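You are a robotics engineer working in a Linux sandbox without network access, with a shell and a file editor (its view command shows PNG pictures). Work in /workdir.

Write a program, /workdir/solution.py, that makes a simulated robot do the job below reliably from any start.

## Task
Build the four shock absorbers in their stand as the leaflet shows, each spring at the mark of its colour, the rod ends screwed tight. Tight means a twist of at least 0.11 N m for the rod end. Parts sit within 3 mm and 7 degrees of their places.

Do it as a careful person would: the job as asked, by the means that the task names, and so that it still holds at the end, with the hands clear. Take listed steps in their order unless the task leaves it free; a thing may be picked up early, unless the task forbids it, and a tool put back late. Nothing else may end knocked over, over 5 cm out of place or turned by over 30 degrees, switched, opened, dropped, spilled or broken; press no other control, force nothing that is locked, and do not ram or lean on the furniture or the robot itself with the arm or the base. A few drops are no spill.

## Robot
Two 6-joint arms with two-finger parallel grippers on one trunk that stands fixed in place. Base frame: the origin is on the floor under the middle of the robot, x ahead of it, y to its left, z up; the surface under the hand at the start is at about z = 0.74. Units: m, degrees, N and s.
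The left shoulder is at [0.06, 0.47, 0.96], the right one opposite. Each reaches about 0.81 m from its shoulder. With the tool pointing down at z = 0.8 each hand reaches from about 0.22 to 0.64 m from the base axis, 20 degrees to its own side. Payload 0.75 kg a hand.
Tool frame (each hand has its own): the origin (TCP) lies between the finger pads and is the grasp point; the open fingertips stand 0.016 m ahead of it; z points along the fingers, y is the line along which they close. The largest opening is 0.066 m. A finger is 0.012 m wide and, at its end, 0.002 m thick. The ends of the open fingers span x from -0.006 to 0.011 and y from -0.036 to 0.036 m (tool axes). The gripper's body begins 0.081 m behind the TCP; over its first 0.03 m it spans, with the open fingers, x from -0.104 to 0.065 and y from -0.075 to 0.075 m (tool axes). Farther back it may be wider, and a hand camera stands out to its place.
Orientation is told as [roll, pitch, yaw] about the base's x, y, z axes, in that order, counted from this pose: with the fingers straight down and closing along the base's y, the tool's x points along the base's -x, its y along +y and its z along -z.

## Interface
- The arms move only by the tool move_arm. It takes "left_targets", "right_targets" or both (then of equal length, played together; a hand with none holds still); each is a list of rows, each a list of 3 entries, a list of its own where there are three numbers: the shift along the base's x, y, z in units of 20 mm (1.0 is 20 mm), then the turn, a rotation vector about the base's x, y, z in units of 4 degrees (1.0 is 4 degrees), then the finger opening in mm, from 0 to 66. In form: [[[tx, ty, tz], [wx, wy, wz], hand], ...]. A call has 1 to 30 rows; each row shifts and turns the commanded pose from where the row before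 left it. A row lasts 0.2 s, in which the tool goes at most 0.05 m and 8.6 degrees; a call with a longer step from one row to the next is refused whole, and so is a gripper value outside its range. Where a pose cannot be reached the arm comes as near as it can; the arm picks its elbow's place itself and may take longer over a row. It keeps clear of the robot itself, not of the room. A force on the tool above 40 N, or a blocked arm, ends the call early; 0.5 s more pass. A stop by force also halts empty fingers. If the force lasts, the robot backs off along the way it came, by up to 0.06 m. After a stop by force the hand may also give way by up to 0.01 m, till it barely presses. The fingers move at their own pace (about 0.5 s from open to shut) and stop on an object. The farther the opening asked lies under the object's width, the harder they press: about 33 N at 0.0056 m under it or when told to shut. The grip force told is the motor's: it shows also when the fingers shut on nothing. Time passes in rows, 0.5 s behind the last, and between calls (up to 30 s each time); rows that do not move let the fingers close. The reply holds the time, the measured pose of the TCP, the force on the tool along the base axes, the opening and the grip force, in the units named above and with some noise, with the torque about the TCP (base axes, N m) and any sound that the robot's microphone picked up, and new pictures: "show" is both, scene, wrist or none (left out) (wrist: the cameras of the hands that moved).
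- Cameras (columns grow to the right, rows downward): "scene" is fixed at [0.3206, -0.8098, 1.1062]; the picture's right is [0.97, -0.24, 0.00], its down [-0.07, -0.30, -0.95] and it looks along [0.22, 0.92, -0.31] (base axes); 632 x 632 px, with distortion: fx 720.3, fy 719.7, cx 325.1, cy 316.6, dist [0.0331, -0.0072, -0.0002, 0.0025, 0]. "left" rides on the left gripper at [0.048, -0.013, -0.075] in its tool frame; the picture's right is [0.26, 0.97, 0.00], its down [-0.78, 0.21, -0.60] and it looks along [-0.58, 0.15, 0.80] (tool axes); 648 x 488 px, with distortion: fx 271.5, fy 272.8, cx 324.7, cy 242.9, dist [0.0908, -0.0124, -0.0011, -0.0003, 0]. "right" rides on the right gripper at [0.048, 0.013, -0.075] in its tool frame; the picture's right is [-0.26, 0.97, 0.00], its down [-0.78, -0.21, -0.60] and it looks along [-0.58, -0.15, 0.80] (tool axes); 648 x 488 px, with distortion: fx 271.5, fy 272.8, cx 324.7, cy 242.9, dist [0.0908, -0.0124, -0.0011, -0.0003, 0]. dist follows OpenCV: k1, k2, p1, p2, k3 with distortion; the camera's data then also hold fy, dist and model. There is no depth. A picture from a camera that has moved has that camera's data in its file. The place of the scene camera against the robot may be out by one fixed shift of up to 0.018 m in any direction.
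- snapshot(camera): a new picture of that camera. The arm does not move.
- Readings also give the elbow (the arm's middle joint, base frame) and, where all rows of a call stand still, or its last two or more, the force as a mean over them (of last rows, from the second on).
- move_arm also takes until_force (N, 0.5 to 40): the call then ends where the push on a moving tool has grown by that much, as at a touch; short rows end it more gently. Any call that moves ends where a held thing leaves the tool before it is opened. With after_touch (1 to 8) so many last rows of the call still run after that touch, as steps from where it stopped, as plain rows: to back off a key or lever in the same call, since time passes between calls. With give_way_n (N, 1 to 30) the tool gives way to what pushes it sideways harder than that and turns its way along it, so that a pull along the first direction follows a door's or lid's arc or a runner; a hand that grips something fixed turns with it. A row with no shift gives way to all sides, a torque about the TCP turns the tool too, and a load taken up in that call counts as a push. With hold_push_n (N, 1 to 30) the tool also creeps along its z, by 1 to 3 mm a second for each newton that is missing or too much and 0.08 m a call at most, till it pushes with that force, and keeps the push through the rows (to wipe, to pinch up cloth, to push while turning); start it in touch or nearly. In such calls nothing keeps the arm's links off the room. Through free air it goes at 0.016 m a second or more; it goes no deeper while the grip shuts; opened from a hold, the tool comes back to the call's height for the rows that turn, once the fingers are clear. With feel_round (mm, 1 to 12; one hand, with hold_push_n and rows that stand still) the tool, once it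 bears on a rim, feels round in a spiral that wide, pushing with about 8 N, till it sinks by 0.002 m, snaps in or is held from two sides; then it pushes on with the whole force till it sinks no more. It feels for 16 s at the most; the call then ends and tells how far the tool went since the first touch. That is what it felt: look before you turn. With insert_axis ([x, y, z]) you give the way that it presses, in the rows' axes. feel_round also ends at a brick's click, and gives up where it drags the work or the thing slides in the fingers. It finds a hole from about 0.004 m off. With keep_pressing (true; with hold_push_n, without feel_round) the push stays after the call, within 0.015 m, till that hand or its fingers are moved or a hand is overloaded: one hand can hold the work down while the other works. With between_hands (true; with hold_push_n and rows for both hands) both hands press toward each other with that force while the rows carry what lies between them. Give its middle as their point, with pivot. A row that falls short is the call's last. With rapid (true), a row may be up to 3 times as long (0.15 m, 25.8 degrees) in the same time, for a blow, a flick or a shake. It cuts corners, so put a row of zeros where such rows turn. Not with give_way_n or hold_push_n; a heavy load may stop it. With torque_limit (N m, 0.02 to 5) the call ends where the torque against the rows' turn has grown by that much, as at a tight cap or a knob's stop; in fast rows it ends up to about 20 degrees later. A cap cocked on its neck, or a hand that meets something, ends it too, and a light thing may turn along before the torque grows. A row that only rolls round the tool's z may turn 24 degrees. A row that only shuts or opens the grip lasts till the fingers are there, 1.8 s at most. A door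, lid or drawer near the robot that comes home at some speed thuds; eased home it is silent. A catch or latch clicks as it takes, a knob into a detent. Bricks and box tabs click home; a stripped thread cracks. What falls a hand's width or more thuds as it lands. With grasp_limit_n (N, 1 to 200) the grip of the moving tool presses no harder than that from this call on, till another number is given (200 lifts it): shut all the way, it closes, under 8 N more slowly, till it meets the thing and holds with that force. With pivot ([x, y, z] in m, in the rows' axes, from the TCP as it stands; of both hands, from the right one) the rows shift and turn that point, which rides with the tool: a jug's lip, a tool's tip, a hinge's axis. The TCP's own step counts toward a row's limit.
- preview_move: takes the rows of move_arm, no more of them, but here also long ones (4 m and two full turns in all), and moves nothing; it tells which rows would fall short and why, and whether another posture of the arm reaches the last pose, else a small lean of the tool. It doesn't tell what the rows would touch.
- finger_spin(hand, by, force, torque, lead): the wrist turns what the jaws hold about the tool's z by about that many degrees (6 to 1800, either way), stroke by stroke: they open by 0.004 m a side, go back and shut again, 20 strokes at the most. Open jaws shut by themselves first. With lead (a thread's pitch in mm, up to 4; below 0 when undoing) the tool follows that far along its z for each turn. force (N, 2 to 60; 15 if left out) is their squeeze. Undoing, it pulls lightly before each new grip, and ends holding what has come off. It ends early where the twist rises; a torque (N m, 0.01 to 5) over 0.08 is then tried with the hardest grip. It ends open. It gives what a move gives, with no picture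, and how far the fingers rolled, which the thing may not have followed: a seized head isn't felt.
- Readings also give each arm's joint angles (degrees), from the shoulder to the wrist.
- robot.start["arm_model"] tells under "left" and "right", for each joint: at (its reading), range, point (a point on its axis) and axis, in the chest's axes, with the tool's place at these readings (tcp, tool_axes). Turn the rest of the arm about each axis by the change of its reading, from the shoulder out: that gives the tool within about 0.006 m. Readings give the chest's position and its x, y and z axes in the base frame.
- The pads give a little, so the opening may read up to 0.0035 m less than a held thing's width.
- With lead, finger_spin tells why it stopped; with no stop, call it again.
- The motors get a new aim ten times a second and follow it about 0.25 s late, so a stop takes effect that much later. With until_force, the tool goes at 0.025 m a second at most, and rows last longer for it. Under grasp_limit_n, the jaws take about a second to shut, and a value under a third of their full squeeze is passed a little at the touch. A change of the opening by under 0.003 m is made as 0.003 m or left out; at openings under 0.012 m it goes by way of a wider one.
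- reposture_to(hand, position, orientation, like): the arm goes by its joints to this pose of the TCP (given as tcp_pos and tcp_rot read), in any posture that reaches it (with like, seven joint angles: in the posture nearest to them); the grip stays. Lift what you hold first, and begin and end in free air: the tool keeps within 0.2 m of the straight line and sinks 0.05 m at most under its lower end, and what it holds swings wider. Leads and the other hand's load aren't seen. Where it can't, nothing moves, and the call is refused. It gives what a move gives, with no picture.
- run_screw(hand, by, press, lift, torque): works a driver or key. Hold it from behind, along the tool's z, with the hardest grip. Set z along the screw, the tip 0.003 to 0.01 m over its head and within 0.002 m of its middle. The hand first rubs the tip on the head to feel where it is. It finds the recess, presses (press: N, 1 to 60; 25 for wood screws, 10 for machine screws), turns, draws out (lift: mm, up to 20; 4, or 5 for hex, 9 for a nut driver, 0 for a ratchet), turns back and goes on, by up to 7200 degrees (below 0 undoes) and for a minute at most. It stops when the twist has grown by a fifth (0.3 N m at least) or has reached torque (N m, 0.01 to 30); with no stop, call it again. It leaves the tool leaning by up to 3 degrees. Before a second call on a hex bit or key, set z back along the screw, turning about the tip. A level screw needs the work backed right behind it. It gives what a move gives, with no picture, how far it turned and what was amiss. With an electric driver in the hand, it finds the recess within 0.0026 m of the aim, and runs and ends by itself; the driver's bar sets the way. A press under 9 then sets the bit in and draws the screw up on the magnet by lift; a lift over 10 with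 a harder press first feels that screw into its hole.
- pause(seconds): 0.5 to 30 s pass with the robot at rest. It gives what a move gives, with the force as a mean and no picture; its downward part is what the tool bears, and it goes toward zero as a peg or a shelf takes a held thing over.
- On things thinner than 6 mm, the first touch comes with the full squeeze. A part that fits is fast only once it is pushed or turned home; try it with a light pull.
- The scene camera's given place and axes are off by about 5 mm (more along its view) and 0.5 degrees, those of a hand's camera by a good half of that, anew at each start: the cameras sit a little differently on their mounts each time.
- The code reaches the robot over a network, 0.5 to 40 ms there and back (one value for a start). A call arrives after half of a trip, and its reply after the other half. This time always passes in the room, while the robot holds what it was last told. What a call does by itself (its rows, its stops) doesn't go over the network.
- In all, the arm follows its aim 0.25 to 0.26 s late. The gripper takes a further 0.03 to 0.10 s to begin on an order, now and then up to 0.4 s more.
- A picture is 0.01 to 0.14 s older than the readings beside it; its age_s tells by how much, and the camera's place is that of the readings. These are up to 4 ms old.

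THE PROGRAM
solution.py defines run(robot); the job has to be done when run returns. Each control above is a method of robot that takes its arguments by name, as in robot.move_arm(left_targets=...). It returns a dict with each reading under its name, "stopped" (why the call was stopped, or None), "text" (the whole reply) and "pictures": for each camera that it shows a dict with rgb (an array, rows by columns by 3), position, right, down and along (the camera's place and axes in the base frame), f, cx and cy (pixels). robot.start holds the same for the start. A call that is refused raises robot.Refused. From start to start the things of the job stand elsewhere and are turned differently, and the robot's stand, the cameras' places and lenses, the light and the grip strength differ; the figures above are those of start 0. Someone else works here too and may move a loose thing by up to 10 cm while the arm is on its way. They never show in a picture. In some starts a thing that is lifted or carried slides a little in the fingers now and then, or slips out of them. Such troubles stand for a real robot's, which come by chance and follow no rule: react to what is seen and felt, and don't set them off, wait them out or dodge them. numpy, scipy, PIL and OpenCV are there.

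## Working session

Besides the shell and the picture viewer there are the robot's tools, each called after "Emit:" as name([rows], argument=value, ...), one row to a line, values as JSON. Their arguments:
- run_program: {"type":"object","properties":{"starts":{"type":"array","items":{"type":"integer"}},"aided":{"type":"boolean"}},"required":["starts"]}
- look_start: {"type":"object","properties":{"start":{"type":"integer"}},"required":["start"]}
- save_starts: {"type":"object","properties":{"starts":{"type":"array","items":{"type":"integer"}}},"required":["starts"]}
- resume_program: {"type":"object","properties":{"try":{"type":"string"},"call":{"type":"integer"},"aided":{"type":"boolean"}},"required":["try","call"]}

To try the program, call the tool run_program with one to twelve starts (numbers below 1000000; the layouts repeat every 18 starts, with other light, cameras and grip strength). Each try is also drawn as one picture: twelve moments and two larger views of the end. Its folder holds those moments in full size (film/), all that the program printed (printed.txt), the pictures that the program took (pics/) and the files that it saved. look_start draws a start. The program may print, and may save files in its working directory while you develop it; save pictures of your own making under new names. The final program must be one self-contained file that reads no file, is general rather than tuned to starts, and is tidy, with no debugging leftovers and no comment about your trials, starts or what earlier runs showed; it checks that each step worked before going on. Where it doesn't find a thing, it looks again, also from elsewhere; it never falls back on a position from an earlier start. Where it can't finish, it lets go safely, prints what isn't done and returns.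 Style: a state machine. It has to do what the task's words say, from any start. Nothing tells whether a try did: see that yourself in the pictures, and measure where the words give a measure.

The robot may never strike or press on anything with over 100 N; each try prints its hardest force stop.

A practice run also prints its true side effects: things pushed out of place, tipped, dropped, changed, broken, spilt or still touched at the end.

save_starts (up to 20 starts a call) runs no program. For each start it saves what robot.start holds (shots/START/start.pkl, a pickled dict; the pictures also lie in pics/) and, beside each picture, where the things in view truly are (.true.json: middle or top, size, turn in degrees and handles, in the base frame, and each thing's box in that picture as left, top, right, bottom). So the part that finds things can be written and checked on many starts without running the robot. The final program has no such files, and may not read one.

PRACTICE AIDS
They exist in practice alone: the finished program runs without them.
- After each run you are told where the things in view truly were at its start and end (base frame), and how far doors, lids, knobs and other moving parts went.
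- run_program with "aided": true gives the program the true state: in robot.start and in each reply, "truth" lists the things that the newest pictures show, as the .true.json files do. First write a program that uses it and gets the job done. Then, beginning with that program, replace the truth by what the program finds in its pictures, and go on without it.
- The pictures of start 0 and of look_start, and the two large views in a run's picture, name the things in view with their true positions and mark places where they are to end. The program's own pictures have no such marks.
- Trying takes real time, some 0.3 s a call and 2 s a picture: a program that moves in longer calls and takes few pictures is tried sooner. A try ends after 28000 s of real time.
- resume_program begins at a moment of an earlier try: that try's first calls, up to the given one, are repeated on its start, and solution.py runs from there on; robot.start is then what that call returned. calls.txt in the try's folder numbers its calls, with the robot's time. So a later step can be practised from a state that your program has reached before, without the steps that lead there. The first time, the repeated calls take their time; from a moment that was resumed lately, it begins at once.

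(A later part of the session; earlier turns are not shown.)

```bash
cd /workdir; cat src/80_job.py
```

```text
# ---------------------------------------------------------------- the job

STAND_GUESS = (465.0, 35.0, BOARD_HEIGHT)
CALIBRATION_VIEWS = ((30, 19, 0, 270), (40, 25, 60, 220), (45, 20, -70, 200), (65, 35, -30, 230), (10, 40, 30, 200))
STACK_TOPS = (0, 68, 68, 100, 107, 133)
SLOT_TRIES = ((0, 0.8, 0), (-0.5, 1.7, 0), (1.3, 1, 0), (-1.4, 0.6, 0), (0, 0.8, 7), (0, 0.8, -7), (0, -0.5, 0),
              (0, 0.8, 13), (0, 0.8, -13), (2.4, 1, 0), (-2.5, 0.8, 0), (0.5, 2.6, 0), (0, -1.6, 0))
ROD_TRIES = np.vstack([np.zeros(3), carry(rz(90), ring_points(2, 0, 6))[[0, 3, 1, 4, 2, 5]], ring_points(3.5, 0, 6)])
NEARBY = 150.0
PATIENCE = 8


class State(enum.Enum):
    CALIBRATE = enum.auto()
    SURVEY = enum.auto()
    CHOOSE = enum.auto()
    APPROACH = enum.auto()
    PICK = enum.auto()
    CARRY = enum.auto()
    SET_DOWN = enum.auto()
    PUT_BACK = enum.auto()
    FIT = enum.auto()
    INSPECT = enum.auto()
    SCREW = enum.auto()
    TIGHTEN = enum.auto()
    RECOVER = enum.auto()
    FINISH = enum.auto()
    LET_GO = enum.auto()
    DONE = enum.auto()


class Builder:
    """The state machine. Each state is the method of its name, and returns the next state."""

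    def __init__(self, robot):
        self.robot = robot
        self.arms = [Arm(robot, name, shift(*-np.array(STAND_GUESS))) for name in ("left", "right")]
        self.loose = []
        self.stacks = {slot: [] for slot in SLOTS}
        self.screwings = {}
        self.abandoned = {}
        self.setbacks = collections.Counter()
        self.regrasps = collections.Counter()
        self.slot = SLOTS[0]
        self.move = self.held = self.focus = None
        self.anchors, self.checked, self.missed = [], [], []
        self.caught = False

    # ------------------------------------------------------------ what is known

    @property
    def built(self):
        return [part for stack in self.stacks.values() for part in stack]

    @property
    def tight(self):
        return [slot for slot, work in self.screwings.items() if work.tight]

    @property
    def open_slots(self):
        return [slot for slot in SLOTS if slot not in self.tight and slot not in self.abandoned]

    @property
    def task(self):
        return self.slot, len(self.stacks[self.slot])

    @property
    def empty_handed(self):
        return self.arm.opening < max(self.held.kind.width - 8, 3)

    @property
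    def stack_solids(self):
        return [drum(13, 0, STACK_TOPS[len(stack)]).at(shift(0, slot, 0))
                for slot, stack in self.stacks.items() if stack]

    @property
    def aim(self):
        """The tool's pose that puts the held part at the goal, as near as can be to the pose planned."""
        move = self.move
        tools = move.goal @ rz(np.arange(-180, 180) if self.held.kind is not DAMPER else [0]) @ inverse(self.held.pose)
        return tools[np.argmin(length(gap(move.goal @ move.hold, tools)[:, 3:]))]

    @property
    def strayed(self):
        """How far the aim lies from the pose planned, as a share of what the plan leaves room for."""
        change = gap(self.move.goal @ self.move.hold, self.aim)
        return max(length(change[:3]) / 5, length(change[3:]) / 7)

    def obstacles(self, *but):
        return np.vstack([FIXED_BALLS] + [part.balls for part in self.loose + self.built if part not in but])

    def lacking(self, parts):
        """How many parts of each kind and paint the job still needs beyond these."""
        needed = [(kind, paint_for(kind, slot)) for slot in self.open_slots for kind in KINDS[len(self.stacks[slot]):]]
        return collections.Counter(needed) - collections.Counter((part.kind, part.paint) for part in parts)

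    def setback(self, reason):
        """Count a failed step; a shock absorber that fails too often at one step is left as it is."""
        self.setbacks[self.task] += 1
        if self.setbacks[self.task] > PATIENCE:
            self.abandoned.setdefault(self.slot, reason)

    # ------------------------------------------------------------ moving and looking

    def travel(self, arm, goal, **options):
        """Take an arm to a posture, with the other one parked out of its way."""
        for other in self.arms:
            if other is not arm and goal is not PARKED and abs(other.joints - PARKED).max() > 5:
                self.travel(other, PARKED)
        self.arm = arm
        balls, load = self.obstacles(), self.held.balls if self.held else NO_BALLS
        up, down = climb(arm, arm.joints, balls, load), climb(arm, goal, balls, load)[::-1]
        if length(gap(arm.tool, arm.model.tool(goal))) < 25:
            up, down = up[:1], down[-1:]
        over = route(arm, up[-1], down[0], balls, load)
        if over is None:
            raise Blocked("no clear way")
        legs = [arm.paced(path, pace) for path, pace in ((up, 0.6), (over, 1), (down, 0.6)) if len(path) > 1]
        arm.follow(np.vstack(legs), **options)

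    def screens(self, arm):
        return self.stack_solids + ([self.held.solid.at(arm.tool)] if self.held else [])

    def look(self, arm):
        """The hand camera's view, with the camera's pose taken from the stand where that shows."""
        view = arm.view()
        least = 22 if STAND_PLATE.distance(arm.tool[:3, 3] * [1, 1, 0]) < 5 else 160
        sight_stand(arm, view, least, self.screens(arm))
        return view

    def look_from(self, arm, posture):
        self.travel(arm, posture, rest=2, picture=True)
        return self.look(arm)

    def look_at_stand(self, arm):
        """View the whole stand, from the side if the hand is empty. Where it has slid, the world frame goes with it."""
        self.travel(arm, stand_view(arm) if self.held else row_view(arm), rest=2, picture=True)
        slide = stand_slide(arm.view(), self.screens(arm))
        if slide is not None:
            for each in self.arms:
                each.model.reframe(inverse(slide))
            self.loose = [part.at(inverse(slide) @ part.pose) for part in self.loose]
        return self.look(arm)

    def paint(self, arm, view):
        return Painting(view, arm.wood, SCENERY + self.stack_solids)

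    def measure_held(self, view):
        """Bring the held part's pose in the hand up to date; says whether it is still there."""
        if self.empty_handed:
            return False
        fit, slid = fit_held(view, self.arm.mount, self.held, self.anchors)
        if slid:
            self.anchors = [self.anchors[0], fit.pose]
        if fit.share > 0.35:
            self.held = self.held.at(fit.pose)
        return True

    def measure_roll(self, view):
        """Take the way that a held damper's eye faces from a view, where that differs clearly from what was thought."""
        roll = eye_roll(view, self.arm.tool @ self.held.pose)
        if abs(roll) > 7:
            self.held = self.held.at(self.held.pose @ rz(roll))
            self.anchors = [anchor @ rz(roll) for anchor in self.anchors]

    def release(self, rise):
        """Open the fingers and rise clear of the part."""
        arm, width = self.arm, self.held.kind.width
        self.held = None
        arm.relax()
        roomy = clearance(arm.tool, width + 16, self.obstacles(), tip_allowance=AMPLE) > 2
        arm.grip(width + (16 if roomy else RELEASE_GAP))
        arm.slide(raised(arm.tool, rise + 8), 8, rest=1)

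    def press_down(self, level):
        """Lower the held part in small steps till it bears or its foot is under the level; gives the foot's height."""
        arm, behind = self.arm, 0.0
        while True:
            height = carry(arm.tool, self.held.pose[:3, 3])[2]
            if behind > 4 or height < level:
                return height
            step = 5.0 if height - level > 12 and behind < 2 else 2.5
            behind = 0.9 * behind + step - arm.sink(step)

    def lose_part(self, place):
        self.held, self.focus = None, place
        self.setback("the part was lost")
        return State.INSPECT

    def spare_stops(self):
        return bench_stops(self.held.kind.rests, free_spots(self.obstacles(), BETWEEN_ARMS, 6), 0.0)

    def straddle(self, arm, tool):
        """Bring the open fork down round a rod end's eye."""
        arm.asked = FORK
        self.look_from(arm, arm.model.joints(raised(tool, 25)))
        arm.descend(tool, 12, EYE_IN_TOOL)

    # ------------------------------------------------------------ states

    def calibrate(self):
        """Find the stand, and view it from several sides to learn each arm's errors."""
        for arm in self.arms:
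            self.arm = arm
            arm.find_mount()
            arm.reposture(PARKED)
        for arm in self.arms:
            colours = []
            for setting in CALIBRATION_VIEWS * 2:
                posture = stand_view(arm, *setting)
                if not arm.can_reach(posture):
                    continue
                self.travel(arm, posture, rest=2, picture=True)
                arm.find_mount()
                view = arm.view()
                stand = search_stand(view, np.arange(-9, 10, 3), (0.88, 1.0, 1.13), [8, 8, 20, 6, 6, 3])
                if stand.share > 0.65 and stand.found > 150:
                    take_bearings(arm, view, stand)
                    colours.append(board_colours(view))
                if len(colours) == len(CALIBRATION_VIEWS):
                    break
            if len(colours) < 3:
                self.abandoned = dict.fromkeys(SLOTS, "the stand was not found")
                return State.FINISH
            arm.wood = np.median(np.vstack(colours), 0)
        return State.SURVEY

    def survey(self):
        """Look over the bench, first round the focus and then ever wider, till no part is lacking."""
        if self.focus is None:
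            first = (CELLS[:, 1] > -440) & (CELLS[:, 1] < 340)
            self.loose = []
        else:
            first = length((CELLS - self.focus)[:, :2]) < NEARBY
            self.loose = [part for part in self.loose if length((part.middle - self.focus)[:2]) > NEARBY - 50]
        paintings, found, used, seen = [], [], set(), np.zeros(len(CELLS))
        scenery = SCENERY + self.stack_solids
        for wanted, least in ((2 * first, 10), (1.5 + 1.5 * first, 8), (3.0 + first, 4)):
            for arm in self.arms:
                arm.asked = WIDEST
            views, more = plan_views(self.arms, wanted - seen, least, self.obstacles(), scenery, used)
            seen += more
            paintings += [self.paint(arm, self.look_from(arm, posture)) for arm, posture in views]
            found = find_parts(paintings, self.loose + self.built)
            if not self.lacking(self.loose + [part for part in found if part.sureness > SURE - 0.04]):
                break
        for part in found:
            if self.lacking(self.loose)[part.kind, part.paint] or part.sureness > SURE + 0.05:
                self.loose.append(part)
        self.focus = None
        return State.CHOOSE

    def choose(self):
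        """Take the leaflet's next step: each kind of part goes on all four before the next kind."""
        if not self.open_slots:
            return State.FINISH
        self.slot = min(self.open_slots, key=lambda slot: len(self.stacks[slot]))
        if len(self.stacks[self.slot]) == len(KINDS):
            return State.SCREW
        kind = KINDS[len(self.stacks[self.slot])]
        parts = [part for part in self.loose if part.kind is kind and part.paint == paint_for(kind, self.slot)]
        if not parts:
            self.setbacks[self.task] += PATIENCE // 2
            self.setback(f"no {kind.name} was found")
            return State.INSPECT
        self.move = self.rescue() or next_move(self.arms, parts, self.slot, self.obstacles,
                                               REGRASP * (1 + self.regrasps[self.task]))
        if np.isfinite(self.move.cost):
            return State.APPROACH
        self.move = self.unblock(parts)
        if self.move:
            return State.APPROACH
        self.focus = parts[0].middle
        self.setbacks[self.task] += 2
        self.setback(f"the {kind.name} could not be reached")
        return State.SURVEY

    def rescue(self):
        """A move for a part that the growing stacks would put out of reach, if there is one."""
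        for part in self.loose if self.setbacks[self.task] < 3 else ():
            if any(length(part.middle - place) < 10 for place in self.checked):
                continue
            stage = KINDS.index(part.kind)
            stacked = [balls_at(shift(0, slot, kind.seat), kind.balls) for kind in KINDS[:stage + 1] for slot in SLOTS]
            left = [other.balls for other in self.loose if KINDS.index(other.kind) > stage]
            ease = ease_of_taking(self.arms, part, np.vstack([FIXED_BALLS] + left + stacked))
            if ease > 6 and ease > ease_of_taking(self.arms, part, self.obstacles(part)) + 4:
                move = move_aside(self.arms, part, self.obstacles)
                if np.isfinite(move.cost):
                    return move
            self.checked.append(part.middle)
        return None

    def unblock(self, parts):
        """A move that takes away a loose part which keeps the hand from one of these parts."""
        for part in parts:
            for other in sorted(self.loose, key=lambda other: length(other.middle - part.middle))[1:6]:
                eased = ease_of_taking(self.arms, part, self.obstacles(part, other))
                if eased < ease_of_taking(self.arms, part, self.obstacles(part)) - 1:
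                    move = move_aside(self.arms, other, self.obstacles, np.r_[part.middle, 70])
                    if np.isfinite(move.cost):
                        self.setback("parts were in the way")
                        return move
        return None

    def approach(self):
        """Hover over the part, and aim the grasp by where the hand's camera sees it now.

        A part that can't be made out from there, but that a new survey has shown in the same place, is taken as shown.
        """
        for _ in range(3):
            move = self.move
            arm, part = move.arm, move.part
            arm.asked = move.opening
            view = self.look_from(arm, arm.model.joints(raised(move.grasp, HOVER)))
            seen = track(self.paint(arm, view), part)
            if seen is None and any(length(part.middle - place) < 6 for place in self.missed):
                seen = part
            if seen is None:
                self.focus = part.middle
                self.missed.append(part.middle)
                self.setback(f"the {part.kind.name} was not where it had been seen")
                return State.SURVEY
            self.loose[self.loose.index(part)] = seen
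            self.move = best_move([arm], seen, move.stops, self.obstacles(seen), keep=move.grasp)
            if not np.isfinite(self.move.cost):
                self.setback(f"the {part.kind.name} could not be reached")
                return State.CHOOSE
            change = gap(move.grasp, self.move.grasp)
            if length(change[:3]) < 15 and length(change[3:]) < 17:
                return State.PICK
        self.setback(f"the {part.kind.name} could not be reached")
        return State.CHOOSE

    def pick(self):
        move, arm = self.move, self.arm
        part = move.part
        arm.asked = move.opening
        top = (part.balls @ [0, 0, 1, 1]).max()
        arm.descend(move.grasp, np.clip(top + 3 - carry(move.grasp, PAD)[:, 2].min(), 10, HOVER - 5))
        arm.grip(0, part.kind.squeeze)
        self.loose.remove(part)
        self.focus = part.middle
        if arm.opening > part.kind.width + 1.2:
            raise Blocked(f"the fingers met something beside the {part.kind.name}")
        self.anchors = [clamped(inverse(arm.tool) @ move.grasp @ inverse(move.hold), part.rest.contact)]
        arm.slide(raised(arm.tool, HOVER), 8, rest=1, picture=True)
        self.held, self.focus = Part(part.kind, part.paint, self.anchors[0]), None
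        return State.CARRY if self.measure_held(self.look(arm)) else self.lose_part(part.middle)

    def carry(self):
        """Take the held part above its stop, which is chosen anew by how the part lies in the hand."""
        arm, move, stand_checked = self.arm, self.move, False
        for _ in range(5):
            hold, planned = inverse(self.held.pose), move.goal @ move.hold
            costs, choices = best_stops(arm, self.held.kind, hold[None], move.stops, self.obstacles(), planned)
            if not np.isfinite(costs[0]):
                move.stops = self.spare_stops()
                continue
            move.hold, (move.stop, move.goal) = hold, choices[0]
            start = arm.tool[:3, 3]
            view = self.look_from(arm, arm.model.joints(raised(move.goal @ hold, move.stop.rises[-1])))
            if not self.measure_held(view):
                return self.lose_part((start + arm.tool[:3, 3]) / 2)
            if self.held.kind is DAMPER and (move.mishaps or not move.part.racked):
                self.measure_roll(view)
            if not (move.stop.rest or view.sighted or stand_checked):
                self.look_at_stand(arm)
                stand_checked = True
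            elif self.strayed < 1:
                return State.SET_DOWN if move.stop.rest else State.FIT
        raise Blocked("the held part can't be brought to its place")

    def set_down(self):
        arm, move, held = self.arm, self.move, self.held
        tool = self.aim
        arm.slide(raised(tool, 10), 12)
        arm.land(raised(tool, 8), held.pose[:3, 3], 1.0)
        self.press_down(move.goal[2, 3] - 1.5)
        place = (arm.tool @ held.pose)[:3, 3]
        pose = tool @ held.pose
        self.loose.append(Part(held.kind, held.paint, shift(*(place - pose[:3, 3])[:2], 0) @ pose, move.stop.rest))
        self.regrasps[self.task] += 1
        if self.regrasps[self.task] > PATIENCE:
            self.setback(f"no grasp brings the {held.kind.name} to its place")
        self.release(HOVER)
        return State.CHOOSE

    def put_back(self):
        """Leave the held part where it was taken, to be looked at and grasped anew."""
        arm, move = self.arm, self.move
        then = (move.part.balls @ [0, 0, 1, -1]).min()
        now = (balls_at(move.grasp, self.held.balls) @ [0, 0, 1, -1]).min()
        tool = raised(move.grasp, max(then - now, 0) + 1)
        self.travel(arm, arm.model.joints(raised(tool, HOVER)))
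        arm.slide(tool, 4, rest=1)
        self.focus = move.part.middle
        self.release(HOVER)
        return State.SURVEY

    def fit(self):
        """Lower the held part onto its damper or into its slot; where it bears too early, lift it and try beside.

        The tries are shifts along x and toward the arm's own side, and a turn.
        """
        arm, kind = self.arm, self.held.kind
        for x, side, turn in SLOT_TRIES if kind is DAMPER else ROD_TRIES:
            tool = shift(x, self.slot - arm.sign * side, 0) @ rz(turn) @ shift(0, -self.slot, 0) @ self.aim
            above = raised(tool, kind.entry + 4 - kind.seat)
            arm.slide(raised(above, 2), 8)
            arm.land(above, self.held.pose[:3, 3])
            height = self.press_down(kind.seat - (2 if kind is ROD_END else 0))
            if height < kind.seat + kind.slack:
                part = self.held.at(self.aim @ self.held.pose)
                self.stacks[self.slot].append(part)
                self.release(self.move.stop.rises[-1])
                step_done = len({len(self.stacks[slot]) for slot in self.open_slots}) == 1
                return State.INSPECT if step_done else State.CHOOSE
            arm.slide(raised(arm.tool, kind.entry + 6 - height), 4, rest=1, picture=True)
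            if not self.measure_held(self.look(arm)):
                return self.lose_part(arm.tool[:3, 3])
            if self.strayed > 2:
                break
        raise Blocked(f"the {kind.name} would not go on")

    def inspect(self):
        """Count from the side what each stack holds. A count that surprises needs the other camera's word too."""
        counts = {slot: [] for slot in SLOTS}
        for arm in sorted(self.arms, key=lambda arm: arm is not self.arm):
            arm.asked = WIDEST
            view = self.look_at_stand(arm)
            for slot in SLOTS if view.sighted else ():
                counts[slot] += {parts_shown(view, slot)} - {None}
            if all(len(stack) in counts[slot] for slot, stack in self.stacks.items()):
                break
        for slot, stack in self.stacks.items():
            count = min(counts[slot], key=lambda count: abs(count - len(stack)), default=len(stack))
            if count < len(stack):
                del stack[count:]
                self.screwings.pop(slot, None)
                self.slot, self.focus = slot, np.array([0, slot, 0])
                self.setback(f"the {KINDS[count].name} does not stay in its seat")
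            stack += [Part(kind, paint_for(kind, slot), shift(0, slot, kind.seat)) for kind in KINDS[len(stack):count]]
        return State.SURVEY if self.lacking(self.loose) else State.CHOOSE

    def screw(self):
        """Spin the rod end down its thread, almost to its seat."""
        if self.slot not in self.screwings:
            self.screwings[self.slot] = Screwing(self.arms, self.slot, yaw_of(self.stacks[self.slot][-1].pose[:3, 0]))
        work = self.screwings[self.slot]
        if work.free:
            self.straddle(work.arm, work.spin_start)
            while work.free:
                work.spin()
            work.arm.slide(raised(work.arm.tool, 20), 5)
        return State.TIGHTEN

    def tighten(self):
        work = self.screwings[self.slot]
        self.straddle(work.arm, work.wrench_start)
        while not work.tight and work.turned < MOST_ANGLE:
            work.wrench()
        if not work.tight:
            self.abandoned[self.slot] = "the rod end does not come tight"
        work.arm.slide(raised(work.arm.tool, 20), 5)
        return State.INSPECT

    def recover(self):
        """After a move was cut short: rise, letting go of what holds the hand down, and take a known posture."""
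        arm = self.arm
        arm.trim[:] = 0
        arm.resync(arm.resting_command(arm.joints))
        if self.held:
            foot = carry(arm.tool, self.held.pose[:3, 3])
            on_thread = self.held.kind is ROD_END and length(foot - (0, self.slot, ROD_END.seat - 2)) < 4.5
            if self.empty_handed or on_thread or self.caught:
                self.held, self.focus = None, foot
        if not self.held:
            arm.grip(max(arm.opening + 6, FORK))
        up = arm.straight(raised(arm.tool, max(150 - arm.tool[2, 3], 10)))
        up = up[np.logical_and.accumulate(np.isfinite(up).all(1))]
        self.caught = True
        if len(up) > 1:
            arm.follow(arm.paced(up, 0.3), gain=0)
        self.caught = False
        self.travel(arm, PARKED, gain=0)
        arm.reposture(PARKED)
        if any(each.wood is None for each in self.arms):
            return State.CALIBRATE
        if not self.held:
            return State.INSPECT
        self.move.mishaps += 1
        self.look_at_stand(arm)
        if self.move.mishaps > 1 or self.slot in self.abandoned:
            self.move.stops = self.spare_stops()
        return State.CARRY if self.move.mishaps < 4 else State.PUT_BACK

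    def finish(self):
        for arm in self.arms:
            self.travel(arm, PARKED)
        return State.DONE

    def let_go(self):
        """The arm can't go on: lower what it holds till that bears, open the fingers and rise."""
        if self.held:
            with contextlib.suppress(Blocked, self.robot.Refused):
                self.press_down(TABLE_TOP)
            with contextlib.suppress(Blocked, self.robot.Refused):
                self.release(HOVER)
        return State.DONE

    def step(self, state):
        try:
            return getattr(self, state.name.lower())()
        except (Blocked, self.robot.Refused) as trouble:
            self.setback(str(trouble))
            return State.RECOVER if self.setbacks[self.task] < 2 * PATIENCE else State.LET_GO

    def outcome(self, slot):
        if slot in self.tight:
            work = self.screwings[slot]
            return f"built, and tight after {work.turned / 360:.1f} turns with {work.torque:.2f} N m at the wrist"
        missing = ", ".join(kind.name for kind in KINDS[len(self.stacks[slot]):])
        flaw = f"it lacks its {missing}" if missing else "its rod end is not tight"
        return f"NOT finished, {flaw}: {self.abandoned.get(slot, 'the arm could not go on')}"


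def run(robot):
    builder, state = Builder(robot), State.CALIBRATE
    while state is not State.DONE:
        state = builder.step(state)
    for number, slot in enumerate(SLOTS, 1):
        print(f"Shock absorber {number}: {builder.outcome(slot)}.")
```

```bash
cd /workdir; cat src/75_screw.py; cat src/60_plan.py; cut -c1-260 runs/042_start572/trace.txt | tail -90
```

```text
# ---------------------------------------------------------------- screwing

EYE_HEIGHT = 18.0
EYE_IN_TOOL = np.array([0.0, 0.0, 11.4])
THREAD_PITCH, THREAD_ANGLE = 0.75, 2150.0
FREE_ANGLE, MOST_ANGLE = 2090.0, 3000.0
FORK, LIGHT_PINCH = 25.0, 9.0
NARROWEST_RIM, NARROWEST_FLATS = 10.2, 4.5
SWING, WRENCH_STEP = 45.0, 11.5
SEATING_TORQUE, PRISING_TORQUE, TIGHT_TORQUE = 0.17, 0.15, 0.195


class Screwing:
    """Turns a rod end by its eye, with a tool that leans as far as the arm's reach demands.

    While the thread runs free, the last joint alone spins it in half turns with a light pinch. A hard pinch with
    leaning jaws would push the stand away, so it is tightened in quarter turns about the rod's own axis.
    The torques are those at the wrist, with a margin for its friction.
    """

    def __init__(self, arms, slot, first_yaw):
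        self.slot, self.first_yaw = slot, first_yaw
        self.turned = 0.0
        self.torques = collections.deque([0.0], 3)
        self.tight = False
        self.arm = min(arms, key=lambda arm: length(self.eye - arm.model.shoulder))
        self.spin_tilt, self.wrench_tilt = self.least_tilt(np.zeros(1)), self.least_tilt(np.array([-SWING, SWING + 5]))

    @property
    def eye(self):
        return np.array([0, self.slot, ROD_END.seat + EYE_HEIGHT - THREAD_PITCH * min(self.turned, THREAD_ANGLE) / 360])

    @property
    def heading(self):
        return yaw_of(self.eye - self.arm.model.shoulder)

    @property
    def torque(self):
        return np.mean(self.torques)

    @property
    def free(self):
        return self.turned < FREE_ANGLE - 10 and self.torques[-1] < SEATING_TORQUE

    def on_eye(self, swing, tilt):
        """The tool's pose with its axis through the eye and its jaws upright, swung about the rod."""
        return shift(*self.eye) @ hanging(self.heading + swing, tilt) @ shift(*-EYE_IN_TOOL)

    def least_tilt(self, swings):
        """The tilt that keeps the elbow bent at these swings."""
        return next((tilt for tilt in range(45)
                     if (self.arm.model.joints(self.on_eye(swings, tilt))[:, 2] > 62 - 0.75 * tilt).all()), 45)

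    # ------------------------------------------------------------ spinning

    @property
    def angle(self):
        return self.arm.sign * self.arm.command[5]

    @property
    def posture(self):
        return np.r_[self.arm.model.joints(self.on_eye(0, self.spin_tilt))[:5], self.arm.joints[5]]

    @property
    def spin_start(self):
        """The tool's pose in which the jaws close on the rim of the eye."""
        tools = self.arm.model.tool(np.c_[np.tile(self.posture[:5], (180, 1)), np.arange(-90.0, 90)])
        return tools[np.argmin(abs(unit(tools[:, :2, 1]) @ rz(self.first_yaw - self.turned)[:2, 0]))]

    def pinch(self):
        """Centre the fork if need be and shut it; where it meets the eye's flats, try a quarter turn off."""
        arm = self.arm
        for _ in range(3):
            goal = arm.model.tool(self.posture)
            error = carry(arm.tool, EYE_IN_TOOL) - carry(goal, EYE_IN_TOOL)
            if length(error[:2]) > 2.5 or not -4 < error[2] < 2.5:
                arm.descend(goal, 6, EYE_IN_TOOL)
            arm.grip(LIGHT_PINCH, 200)
            if arm.opening > NARROWEST_RIM:
                return
            self.go_back(90 if self.angle > -60 else -90)
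        raise Blocked("the rod end's eye could not be gripped")

    def go_back(self, degrees):
        """Let go, steer against the arm's creep, and roll back."""
        arm, posture = self.arm, self.posture
        angle = arm.command[5]
        arm.grip(FORK)
        command = arm.resting_command(posture) + np.clip(2 * (posture - arm.joints), -0.8 * FRICTION, 0.8 * FRICTION)
        arm.resync(np.r_[command[:5], angle])
        arm.roll(-degrees)

    def spin(self):
        """One stroke on the free thread; it ends with the fork open."""
        self.pinch()
        degrees = min(90 - self.angle, FREE_ANGLE - self.turned)
        self.turned += degrees
        self.arm.roll(degrees, rest=1)
        self.torques.append(self.arm.torque)
        if self.free:
            self.go_back(180)
        else:
            self.arm.grip(FORK)

    # ------------------------------------------------------------ tightening

    @property
    def first_swing(self):
        """The swing at which the jaws meet the eye squarely, on its rim or on its flats."""
        return (self.first_yaw - self.turned - self.heading + SWING - 10) % 90 - SWING + 10

    @property
    def wrench_start(self):
        return self.on_eye(self.first_swing, self.wrench_tilt)

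    def arc(self, first, last, count):
        return self.arm.model.joints(self.on_eye(np.linspace(first, last, count), self.wrench_tilt))

    def turn(self, first, last):
        self.turned += first - last
        self.arm.follow(self.arc(first, last, 3)[1:], rest=1, gain=0)
        self.torques.append(self.arm.torque)

    def wrench(self):
        """One stroke with the hardest grip, in small steps till the rod end is tight; it ends with the fork open.

        Where the eye begins to prise the jaws apart, less torque will do, since a slip could loosen it again.
        """
        arm, first = self.arm, self.first_swing
        arm.grip(0, 200)
        pinched = arm.opening
        if pinched < NARROWEST_FLATS:
            raise Blocked("the rod end's eye could not be gripped")
        swings = np.linspace(first, -SWING, int((first + SWING) / WRENCH_STEP) + 2)
        for before, swing in zip(swings, swings[1:]):
            self.turn(before, swing)
            self.tight = self.torque > (PRISING_TORQUE if arm.opening > pinched + 0.8 else TIGHT_TORQUE)
            if self.tight:
                break
        arm.grip(FORK)
        if not self.tight:
            arm.follow(arm.paced(self.arc(-SWING, self.first_swing, 46)), gain=0)
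            arm.descend(self.wrench_start, 4, EYE_IN_TOOL)

# ---------------------------------------------------------------- planning

PARKED = np.array([-10.0, 0, 95, 0, 80, 0])
BODY_MARGIN = 5.0
AMPLE = 20.0
OVER_PARTS = 72.0
TURNS = np.arange(0, 360, 7.5)
NO_BALLS = np.zeros((0, 4))


def clearance(tools, opening, balls, load=NO_BALLS, tip_allowance=0.0):
    """Room to spare for the hand, and for balls that ride with it, at each of the tool poses."""
    shape = tools.shape[:-2]
    tools = tools.reshape(-1, 4, 4)
    bodies = [(solid, 0.0) for solid in finger_solids(opening)] + [(solid, BODY_MARGIN) for solid in HAND_BODY]
    room = np.full(len(tools), AMPLE)
    backward = inverse(tools)
    for solid, margin in bodies:
        corners = carry(tools, solid.corners)
        above = corners[..., 2] - ground_at(corners, 3)
        above = np.where((solid.corners[:, 2] > 0) & (above > 0), above + tip_allowance, above)
        before = np.minimum(LEAFLET.distance(corners), TOY.distance(corners))
        room = np.minimum(room, np.minimum(above, before).min(-1) - margin)
        low, high = corners.min(1) - AMPLE - margin, corners.max(1) + AMPLE + margin
        which, ball = np.nonzero((balls[:, 2] + balls[:, 3] > low[:, 2:]) & (room > 0)[:, None])
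        near = np.maximum(low[which] - balls[ball, :3], balls[ball, :3] - high[which]).max(1) < balls[ball, 3]
        which, ball = which[near], ball[near]
        local = carry(backward[which], balls[ball, None, :3])[:, 0]
        np.minimum.at(room, which, solid.distance(local) - balls[ball, 3] - margin)
    for point, radius in zip(load[:, :3], load[:, 3]):
        places = carry(tools, point[None])
        room = np.minimum.reduce([room, (length(places - balls[:, :3]) - balls[:, 3]).min(1) - radius,
                                  (places[..., 2] - ground_at(places))[:, 0] - radius])
    return room.reshape(shape)


def joint_comfort(joints):
    """Zero for a posture well inside the arm's range, rising toward its ends, infinite outside."""
    inside = np.minimum(joints - JOINT_LOW, JOINT_HIGH - joints)
    cost = (np.clip(1 - inside / [20, 8, 22, 20, 12, 15], 0, 1) ** 2 * [1, 2, 4, 1, 3, 1]).sum(-1)
    return np.where((inside > [0, 0.5, 3, 3, 2, 3]).all(-1), cost, np.inf)


def rate_poses(arm, tools, rises, opening, balls):
    """Cost of tool poses that are approached from straight above; infinite where that can't be done."""
    stack = np.array([raised(tools, rise) for rise in rises])
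    joints = arm.model.joints(stack)
    cost = joint_comfort(joints).max(0)
    cost[(abs(np.diff(joints, axis=0)) > 45).any((0, -1)) | (tools[..., 2, 2] > -0.15)] = np.inf
    room = np.full(cost.shape, AMPLE)
    for poses, postures in zip(stack, joints):
        usable = np.isfinite(cost) & (room > 0.5)
        room[usable] = np.minimum.reduce([room[usable], clearance(poses[usable], opening, balls, tip_allowance=AMPLE),
                                          arm.trunk_room(postures[usable]) + 2])
    return cost + np.where(room > 0.5, 6 * np.exp(-np.maximum(room, 0) / 4), np.inf)


def climb(arm, joints, balls, load):
    """Joint path straight up from a posture, till the hand and its load would pass over the parts round about."""
    tool = arm.model.tool(joints)
    lowest = balls_at(tool, np.vstack([load, [(4, 0, FINGER_TIP, 5)]])) @ [0, 0, 1, -1]
    near = length(balls[:, :2] - carry(tool, PAD_POINT)[:2]) < 30
    level = (balls[near] @ [0, 0, 1, 1] + 5).max(initial=OVER_PARTS)
    path = arm.model.joints(np.array([raised(tool, rise) for rise in np.arange(0, max(level - lowest.min(), 1), 4)]))
    fine = arm.can_reach(path) & (abs(np.diff(path, axis=0, prepend=path[:1])).max(1) < 15)
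    return np.vstack([joints, path[1:][np.logical_and.accumulate(fine[1:])]])


def route(arm, start, goal, balls, load):
    """Joint path between postures, arched high enough to pass over everything; None if there is none."""
    time = np.linspace(0, 1, 49)[:, None]
    arch = np.sin(np.pi / 2 * np.clip(np.minimum(time, 1 - time) / 0.35, 0, 1))
    best = (-np.inf, None)
    for lift, fold in ((0, 0), (4, 0), (9, 0), (15, 0), (14, 14), (23, 0), (25, 20), (34, 0), (40, 25)):
        share = time ** 2 * (3 - 2 * time) if lift else time
        path = start + share * (goal - start) + arch * [0, -lift, fold, 0, 0, 0]
        room = np.minimum(clearance(arm.model.tool(path), max(arm.opening, arm.asked), balls, load),
                          arm.trunk_room(path) + 12)
        gone = np.cumsum(np.r_[0, length(np.diff(links(arm.sign, path)[3][:, :3, 3], axis=0))])
        wanted = np.minimum(min(room[0], 10) + gone / 6, min(room[-1], 10) + (gone[-1] - gone) / 6) - 1.5
        spare = (room - np.minimum(wanted, 16)).min()
        if spare >= 0:
            return path
        if room.min() > 0 and spare > best[0]:
            best = (spare, path)
    return best[1]


CELLS = box_corners(np.arange(-220, 181, 20), np.arange(-590, 591, 20), [5])
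CELLS = CELLS[np.all([solid.distance(CELLS) > 8 for solid in (STAND_PLATE, TOY, LEAFLET)], 0)]


def overlooks(arm, scenery):
    """Postures with the camera above the bench, the camera's place in each, and how well it sees each cell."""
    eyes = box_corners(np.arange(-170, 111, 70), arm.sign * np.arange(75, -500, -60), [245])
    turned = np.concatenate([hanging(arm.sign * heading, tilt, np.arange(-90, 91, 45))
                             for heading, tilt in ((40, 0), (40, 18), (0, 22), (80, 22), (40, 36))])
    tools = np.tile(turned, (len(eyes), 1, 1, 1))
    tools[..., :3, 3] = eyes[:, None] - turned[:, :3, :3] @ arm.mount[:3, 3]
    joints = arm.model.joints(tools)
    which, turn = np.nonzero(joint_comfort(joints) < 1)
    ticks = np.linspace(-1.2, 1.2, 97)
    ways = box_corners(ticks, ticks, [1])
    free = (abs(ways[:, :2]) < [1.02, 0.78]).all(1)
    for solid in finger_solids(WIDEST):
        free &= ~solid.hides(arm.mount[:3, 3], carry(arm.mount, 300 * ways), 5)
    local = carry(inverse(tools[which, turn] @ arm.mount), CELLS)
    index = np.clip((local[..., :2] / np.maximum(local[..., 2:], 1) + 1.2) * 40 + 0.5, 0, 96).astype(int)
    quality = np.array([np.clip((58 - angle_between(eye - CELLS, UP)) / 16, 0, 1)
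                        * ~np.any([solid.hides(eye, CELLS, 5) for solid in scenery], 0) for eye in eyes])
    return joints[which, turn], eyes[which], quality[which] * free.reshape(97, 97)[index[..., 0], index[..., 1]]


def stand_view(arm, heading=30, tilt=25, roll=0, distance=260):
    """A posture in which the camera sees the stand from so far, clear of the fingers even when they are shut."""
    tool = hanging(arm.sign * heading, tilt, arm.sign * roll)
    tool[:3, 3] = -tool[:3, :3] @ (arm.mount[:3, 3] + distance * unit(np.array([-0.25, -0.1 * arm.sign, 1])))
    return arm.model.joints(tool)


def row_view(arm):
    """The posture in which the camera sees the whole row of shock absorbers between the open fingers."""
    tool = hanging(arm.sign * 30, 2)
    tool[:3, 3] = (-178, -arm.sign * 80, 215) - tool[:3, :3] @ arm.mount[:3, 3]
    return arm.model.joints(tool)


def plan_views(arms, wanted, least, balls, scenery, used):
    """Arms and postures that see the cells as often as wanted, and how often they do.

    A view has to add least cells; used holds the camera's places so far, which are not taken twice.
    """
    options = [overlooks(arm, scenery) for arm in arms]
    owners = [arm for arm, option in zip(arms, options) for _ in option[0]]
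    postures, eyes, quality = (np.concatenate(column) for column in zip(*options))
    usable = np.array([tuple(eye) not in used for eye in eyes])
    chosen, seen = [], np.zeros(len(CELLS))
    while True:
        gain = np.minimum(quality, np.maximum(wanted - seen, 0)).sum(1) * usable
        best = np.argmax(gain * (1 - abs(postures[:, 5]) / 900))
        if gain[best] < least:
            break
        arm, usable[best] = owners[best], False
        if min(clearance(arm.model.tool(postures[best]), WIDEST, balls), arm.trunk_room(postures[best]) + 8) > 15:
            chosen.append(best)
            seen += quality[best]
            usable &= (eyes != eyes[best]).any(1)
            used.add(tuple(eyes[best]))
    views = []
    for arm in sorted(arms, key=lambda arm: -abs(arm.joints - PARKED).max()):
        own, last = [index for index in chosen if owners[index] is arm], arm.joints
        while own:
            nearest = min(own, key=lambda index: abs(postures[index] - last).max())
            own.remove(nearest)
            last = postures[nearest]
            views.append((arm, last))
    return views, seen

INSPECT n114 t266
  sight [ 0.3 -0.1  0.1]
CHOOSE n115 t271

APPROACH n115 t271 right cup slot 24 cost 2.6 at [-144. -226.    7.] t0 pick 40a put 40a
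  track [-0.4 -0.1  0.3] a1 rest0 true [ 0.6  0.3 -0.4] t0 y85.0
PICK n116 t282
  land 6 [-0.5  0.7  0.4] trim [0.1 0.2 0.1 0.3 0.5 0.2]
  descend 13.6/13.1 [ 0.6  1.2 -0.6]
  held w24.1 share 0.92/64 d[-0.   0.1  0.6] pitch 0.9 tilt 1.6  true [ 0.3 -0.  -0.2] t0 y86.0
CARRY n127 t299
  sight [-0.1  0.1  0.1]
  held w24.1 share 0.88/64 d[-0.1  0.   0.5] pitch 0.3 tilt 0.5  true [0.3 0.4 0.3] t0 y63.0
FIT n129 t311
  press 3.4 5.1 5.0 3.1' 2.8' 1.4' 2.3' 1.9' -0.1' foot [ 0.5  1.9 93.5]
  released true [0.6 1.  0. ] t0 y63.0
INSPECT n145 t331
  sight [0.2 0.  0.1]
CHOOSE n146 t338

APPROACH n146 t338 right rod end slot 24 cost 9.9 at [ -84. -230.    5.] t98 pick 18a put 80u
  track [ 0.1  0.1 -0.1] a2 rest1 
PICK n147 t344
  descend 15.0/15.3 [-0.2  0.4  0.2]
  held w11.1 share 0.68/56 d[-0.2  0.   0.6] pitch 0.4 tilt 98.1  
CARRY n155 t356
  sight False
  held w11.1 share 0.60/55 d[-0.3 -0.   0.6] pitch 0.4 tilt 0.7  
  sight [-0.1 -0.  -0.1]
  sight False
  held w11.1 share 0.60/58 d[-0.4 -0.1  1.8] pitch -0.2 tilt 1.0  
FIT n158 t371
  land 8 [-0.2 -0.2 -1. ] trim [0.1 0.1 0.3 0.2 0.5 0.1]
  press 1.1' 2.5' 2.6' 1.5' 0.2' foot [  0.5   1.4 110.2]
  released 
INSPECT n175 t393
  sight [ 0.1 -0.   0. ]
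CHOOSE n176 t398
SCREW n176 t398
  sight [-0.4  0.2 -0.1]
  descend 9.3/10.6 1.1/1.4 [-0.6  0.5  0.8]
  posture left [45. 45. 53.  2. 67. 90.] tilt 14 19
  spin 30 [-1.9 -0.4  0.8] w12.2: 6 w12.6 f17 [-3.6 -0.7  1. ] true [-0.4  0.   1. ] t2 y-93.0
  spin 210 [0.2 1.5 0.7] w12.6: -1 w12.6 f16 [-2.5 -0.6  1.3] true [-0.4  0.   1. ] t1 y-94.0
  descend 6.0/6.0 [-1.   0.2  0.5]
  spin 390 [-1.3  2.   0.4] w12.6: 3 w12.6 f17 [-2.9 -1.6  1.3] true [-0.4 -1.   1. ] t2 y-93.0
  spin 570 [-0.4  1.4  1.2] w12.6: 4 w12.2 f17 [-2.8 -0.6  1.8] true [-0.4  0.   1. ] t1 y-93.0
  spin 750 [-0.6  2.5 -0.1] w12.6: 8 w12.6 f16 [-3.6 -1.2  0.4] true [-0.4  0.   1. ] t1 y-93.0
  spin 930 [0.6 1.9 0.4] w12.6: 7 w12.6 f16 [-2.2 -1.   1.3] true [0.6 0.  1. ] t1 y-94.0
  spin 1110 [-0.3  2.1 -0. ] w12.6: -1 w12.6 f17 [-2.3 -1.2  0.5] true [-0.4  0.   1. ] t1 y-93.0
  spin 1290 [0.7 1.6 1.3] w12.6: 8 w12.6 f16 [-1.9 -0.8  1.7] true [0.6 0.  1. ] t1 y-93.0
  spin 1470 [-0.3  1.4  0.2] w12.6: 10 w12.6 f16 [-4.4 -0.8  0.9] true [-1.4  0.   1. ] t2 y-93.0
  spin 1650 [-0.   2.2  2. ] w12.6: 2 w12.2 f15 [-2.8 -0.6  2.8] true [-0.4  0.   1. ] t1 y-93.0
  spin 1830 [-1.   1.7 -0.1] w12.6: 7 w12.6 f17 [-3.8 -1.7  0.5] true [-0.4 -1.   1. ] t2 y-93.0
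  descend 6.6/6.2 [-0.2 -0.1  1.8]
  spin 2009 [-0.2  1.4  1.6] w12.6: 9 w12.2 f16 [-3.7 -2.1  2.1] true [-0.4 -1.   1. ] t2 y-93.0
  spin 2090 [-0.4  1.  -0.7] w12.9: 6 w11.5 f12 [0.2 0.3 1.1] true [0.6 0.  1. ] t1 y-94.0
TIGHTEN n264 t525
  sight [-0.1  0.2  0.1]
  descend 9.9/11.7 1.2/1.9 [-0.   0.1  0.6]
  descend 6.2/5.3 [-0.3  0.6 -2.6]
  wrench 2144 [ 0.3 -0.4  1. ] w10.7: 0 2 1 -1 4 w10.7 f33 [-0.2  0.4  1.1] true [0.6 0.  1. ] t0 y-95.0 
  descend 4.4/4.3 [-0.5  0.3  0.4]
  wrench 2234 [-0.3  0.5 -2.5] w5.9: 1 2 4 0 2 5 4 12 w5.9 f33 [ 2.   1.8 -1.9] true [1.6 1.  1. ] t0 y-99.0 
  SETBACK stopped in row 3 (left hand): the held thing left the tool; the commanded pose is now the measured one
RECOVER n315 t591
INSPECT n320 t599
  STAND SLID [-0.2  1.5] -5.2
  sight [ 0.1  0.1 -0.1]
CHOOSE n321 t602
SCREW n321 t602
TIGHTEN n321 t602
  sight [-0.4  0.1 -0. ]
  descend 14.4/13.1 [-0.8  0.3 -0.2]
  SETBACK stopped in row 3 (left hand): the held thing left the tool; the commanded pose is now the measured one
RECOVER n331 t616
INSPECT n336 t624
  sight [ 0.1  0.2 -0.1]
CHOOSE n337 t628
SCREW n337 t628
TIGHTEN n337 t628
  sight [-0.3  0.1  0.1]
  descend 12.5/11.9 [-1.   0.8 -0.8]
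  descend 4.0/4.2 [-0.1 -0.   1.7]
  wrench 2409 [-0.2 -0.2  0.6] w11.1: 14 14 6 13 19 21 16 [-0.3 -0.4 -0.1] w8.9: 14 [-0.8  0.5 -0.6] w12.6: 13 -8 1 12 24 23 w11.1 f33 [1.4 1.3 1.3] true [3.6 1.  2. ] t1 y-104.0 
  wrench 2420 [ 1.1 -0.4  1.8] w7.0: 28 w7.0 f33 [1.  0.1 1.9] true [2.6 1.  1. ] t0 y-103.0 TIGHT
INSPECT n361 t658
  sight [ 0.1  0.1 -0.1]
CHOOSE n362 t661
FINISH n362 t661
```

```bash
cd /workdir; for s in 590 608 626; do echo "== $s"; grep -n -A9 "APPROACH.*rod end" runs/042_start$s/trace.txt | cut -c1-200; grep SETBACK runs/042_start$s/trace.txt; grep wrench runs/042_start$s/trace.txt | cut -c1-200; done
```

```text
== 590
84:APPROACH n198 t505 right rod end slot -72 cost 9.4 at [ -87. -231.    5.] t98 pick 18a put 80u
85-  track [ 2.4  0.2 -0.1] a2 rest1 
86-PICK n199 t511
87-  descend 15.5/15.0 [-0.5  0.1 -0.8]
88-  held w11.1 share 0.74/50 d[-0.6  0.   0.3] pitch 0.1 tilt 99.4  
89-CARRY n208 t524
90-  sight False
91-  held w11.1 share 0.77/48 d[-1.2  0.2  0.9] pitch 15.5 tilt 15.2 SLID 
92-  sight [-0.1  0.  -0. ]
93-  sight False
--
99:APPROACH n222 t554 right rod end slot -72 cost 2.5 at [-104.  -17.    5.] t97 pick 26u put 71a
100-  track [-0.1  0.7 -0.2] a3 rest1 
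101-PICK n224 t563
102-  descend 11.5/12.9 1.8/1.4 [ 0.   0.3 -0.3]
103-  held w10.9 share 0.82/49 d[ 0.1 -0.   0. ] pitch -0.0 tilt 95.3  
104-CARRY n233 t576
105-  sight [ 0.3 -0.3 -0.3]
106-  held w10.9 share 0.91/54 d[-0.5 -0.3  2. ] pitch -4.3 tilt 4.1 SLID 
107-FIT n234 t581
108-  press 2.9' 2.7' 2.8' 2.2' foot [ -0.3   0.6 108.4]
  wrench 2177 [-0.6  0.2 -0.4] w5.7: -5 -2 3 1 0 0 7 8 w5.7 f33 [-0.2  0.6 -0.2] true [0.6 0.  1. ] t0 y-96.0 
  wrench 2267 [1.3 0.2 1. ] w10.9: 9 12 14 13 18 14 22 27 w10.9 f32 [ 0.3 -0.1  1.1] true [0.6 0.  0. ] t0 y-98.0 TIGHT
== 608
77:APPROACH n153 t335 right rod end slot 72 cost 10.0 at [ -84. -231.    5.] t98 pick 18a put 80u
78-  track [ 0.9  1.3 -0. ] a2 rest1 
79-PICK n155 t346
80-  descend 14.8/15.1 [ 0.3 -0.6  1.2]
81-  held w11.2 share 0.71/65 d[ 0.  -0.1  0. ] pitch -0.0 tilt 99.4  
82-CARRY n162 t356
83-  sight False
84-  held w11.2 share 0.78/77 d[-0.5 -0.2  1.3] pitch -1.0 tilt 1.5  
85-  sight [0.1 0.2 0. ]
86-  sight False
  wrench 2105 [-0.5 -0.   1.8] w10.9: -0 1 w10.9 f32 [-0.   0.   0.7] true [0.6 0.  1. ] t0 y-94.0 
  wrench 2195 [ 1.  -0.8  0.3] w5.9: 3 7 2 1 6 9 6 9 w5.9 f33 [ 0.4 -0.2  0.4] true [0.6 0.  1. ] t0 y-96.0 
  wrench 2285 [ 0.  -0.4  0.1] w10.9: 12 13 16 17 13 21 20 21 w10.9 f33 [1.  1.3 0.2] true [0.6 0.  1. ] t0 y-97.0 TIGHT
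== 626
79:APPROACH n155 t349 right rod end slot -24 cost 9.9 at [ -85. -230.    5.] t98 pick 18a put 80u
80-  track [ 1.   0.5 -0.1] a1 rest1 
81-PICK n157 t360
82-  descend 14.6/14.2 [-1.6 -1.1 -0.4]
83-  held w11.0 share 0.65/49 d[ 0. -0. -0.] pitch -0.0 tilt 99.6  
84-CARRY n164 t370
85-  sight False
86-  held w11.0 share 0.74/53 d[0.  0.2 1. ] pitch -0.3 tilt 96.7  
87-SET_DOWN n165 t376
88-  press 2.0' 1.6' 1.8' 2.5' -0.0' foot [-93.6  -2.2   5.5]
--
91:APPROACH n177 t391 left rod end slot -24 cost 2.5 at [-105.    1.    5.] t97 pick 26u put 71a
92-  track [ 0.2  0.4 -0.2] a2 rest1 
93-PICK n179 t402
94-  descend 11.8/12.9 0.5/1.1 [ 0.1 -1.3  0.6]
95-  held w11.0 share 0.87/55 d[-0.8  0.1  0.7] pitch -0.4 tilt 95.7  
96-CARRY n188 t415
97-  sight [0.  0.1 0.1]
98-  held w11.0 share 0.93/59 d[-1.4  0.2  2. ] pitch -4.4 tilt 3.8 SLID 
99-FIT n189 t422
100-  land 7 [-0.3 -0.1  0.2] trim [0.1 0.  0.2 0.1 0.3 0.2]
  wrench 2166 [-0.5  0.8 -0.4] w11.0: -2 -4 -1 -4 1 3 0 w10.8 f33 [ 0.4  0.3 -0.2] true [0.6 0.  1. ] t0 y-95.0 
  wrench 2256 [-1.   0.3 -0.2] w5.9: 0 9 11 3 14 14 12 19 w5.9 f33 [-0.1  0.4 -0.3] true [0.6 0.  1. ] t0 y-98.0 
  wrench 2278 [-0.9 -0.   0.7] w11.0: 24 22 w11.0 f33 [-0.9  1.6  0.6] true [-0.4  1.   1. ] t1 y-98.0 TIGHT
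```

```bash
cd /workdir; export OMP_NUM_THREADS=1 OPENBLAS_NUM_THREADS=1; cat build.sh; ./build.sh final; python dev/unused.py; awk 'length>120' src/*.py; rm -rf /tmp/src_043; cp -r src /tmp/src_043; wc -l solution.py; diff -r /tmp/src_041 src; python -c "import solution; print('ok')"; grep -n -i -E "truth|open\(|pickle|start [0-9]|trial|debug" solution.py
```

```text
#!/bin/bash
cd /workdir; cat src/[0-9]*.py > /tmp/core.py
if [ "$1" = final ]; then cp /tmp/core.py solution.py; else cat /tmp/core.py dev/harness.py "$@" > solution.py; fi
python -c "import ast;ast.parse(open('solution.py').read())"
unused defs [('run', 2439), ('calibrate', 2112), ('survey', 2139), ('choose', 2164), ('approach', 2217), ('pick', 2246), ('set_down', 2285), ('put_back', 2300), ('inspect', 2337), ('screw', 2357), ('tighten', 2369), ('recover', 2379), ('finish', 2409), ('let_go', 2414)]
unused attrs set()
draw 907 {'eye'}
long []
2444 solution.py
diff -r /tmp/src_041/50_parts.py src/50_parts.py
64,65c64,65
<     reach dip below that and may be banked about the axis. A part that looks alike from all sides may be
<     taken from any of them.
---
>     reach dip below that and may be banked about the axis or, at need, offset along it. A part that looks
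>     alike from all sides may be taken from any of them.
68,69c68,69
<     def __init__(self, tilt, lift, contact, dip, headings=(0,), roll=0, banks=(0,)):
<         self.lift, self.contact, self.dip, self.headings = lift, contact, dip, headings
---
>     def __init__(self, tilt, lift, contact, dip, headings=(0,), roll=0, banks=(0,), offsets=(0,)):
>         self.contact, self.dip, self.headings = contact, dip, headings
73,75c73,77
<         self.pads = np.array([rx(bank) @ pads_around(lean, above, dip)
<                               for bank in banks for lean in leans for above in (0, 1)])
<         self.holds = inverse(self.pose) @ raised(self.pads, lift)
---
>         pads = np.array([rx(bank) @ pads_around(lean, above, dip)
>                          for bank in banks for lean in leans for above in (0, 1)])
>         self.holds = inverse(self.pose) @ raised(pads, lift)
>         self.pads = np.concatenate([shift(offset, 0, 0) @ pads for offset in offsets])
>         self.offsets = np.repeat(offsets, len(pads))
122,123c124,125
<     rests=[Rest(0, 18, 18, 8, range(0, 180, 30)), Rest(97, 5.5, 7.5, 4.4, range(0, 360, 15)),
<            Rest(86.8, 5.4, 7.5, 4.4, range(0, 360, 15), roll=90)])
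---
>     rests=[Rest(0, 18, 18, 8, range(0, 180, 30)), Rest(97, 5.5, 7.5, 4.4, range(0, 360, 15), offsets=(0, 10.5)),
>            Rest(86.8, 5.4, 7.5, 4.4, range(0, 360, 15), roll=90, offsets=(0, 12))])
diff -r /tmp/src_041/65_moves.py src/65_moves.py
105,106c105,111
<     return np.array([rate_poses(arm, grasps, PICK_RISES, part.kind.width + room, balls) + extra
<                      for room, extra in PICK_GAPS]) + 8 * abs(grasps[..., 2, 1])
---
>     """Cost of the grasps with each of the gaps; it is high where the jaws would shut on something else too."""
>     width = part.kind.width
>     costs = np.array([rate_poses(arm, grasps, PICK_RISES, width + room, balls) + extra for room, extra in PICK_GAPS])
>     usable = np.isfinite(costs).any(0)
>     shutting = [clearance(grasps[usable], width + room, balls, tip_allowance=AMPLE) for room in (0, 8)]
>     costs[:, usable] += 12 * (np.minimum(*shutting) < 0.5)
>     return costs + 8 * abs(grasps[..., 2, 1]) + part.rest.offsets / 2
ok
```

```bash
cd /workdir; cp solution.py /tmp/solution_043.py
```

```text
(no output)
```

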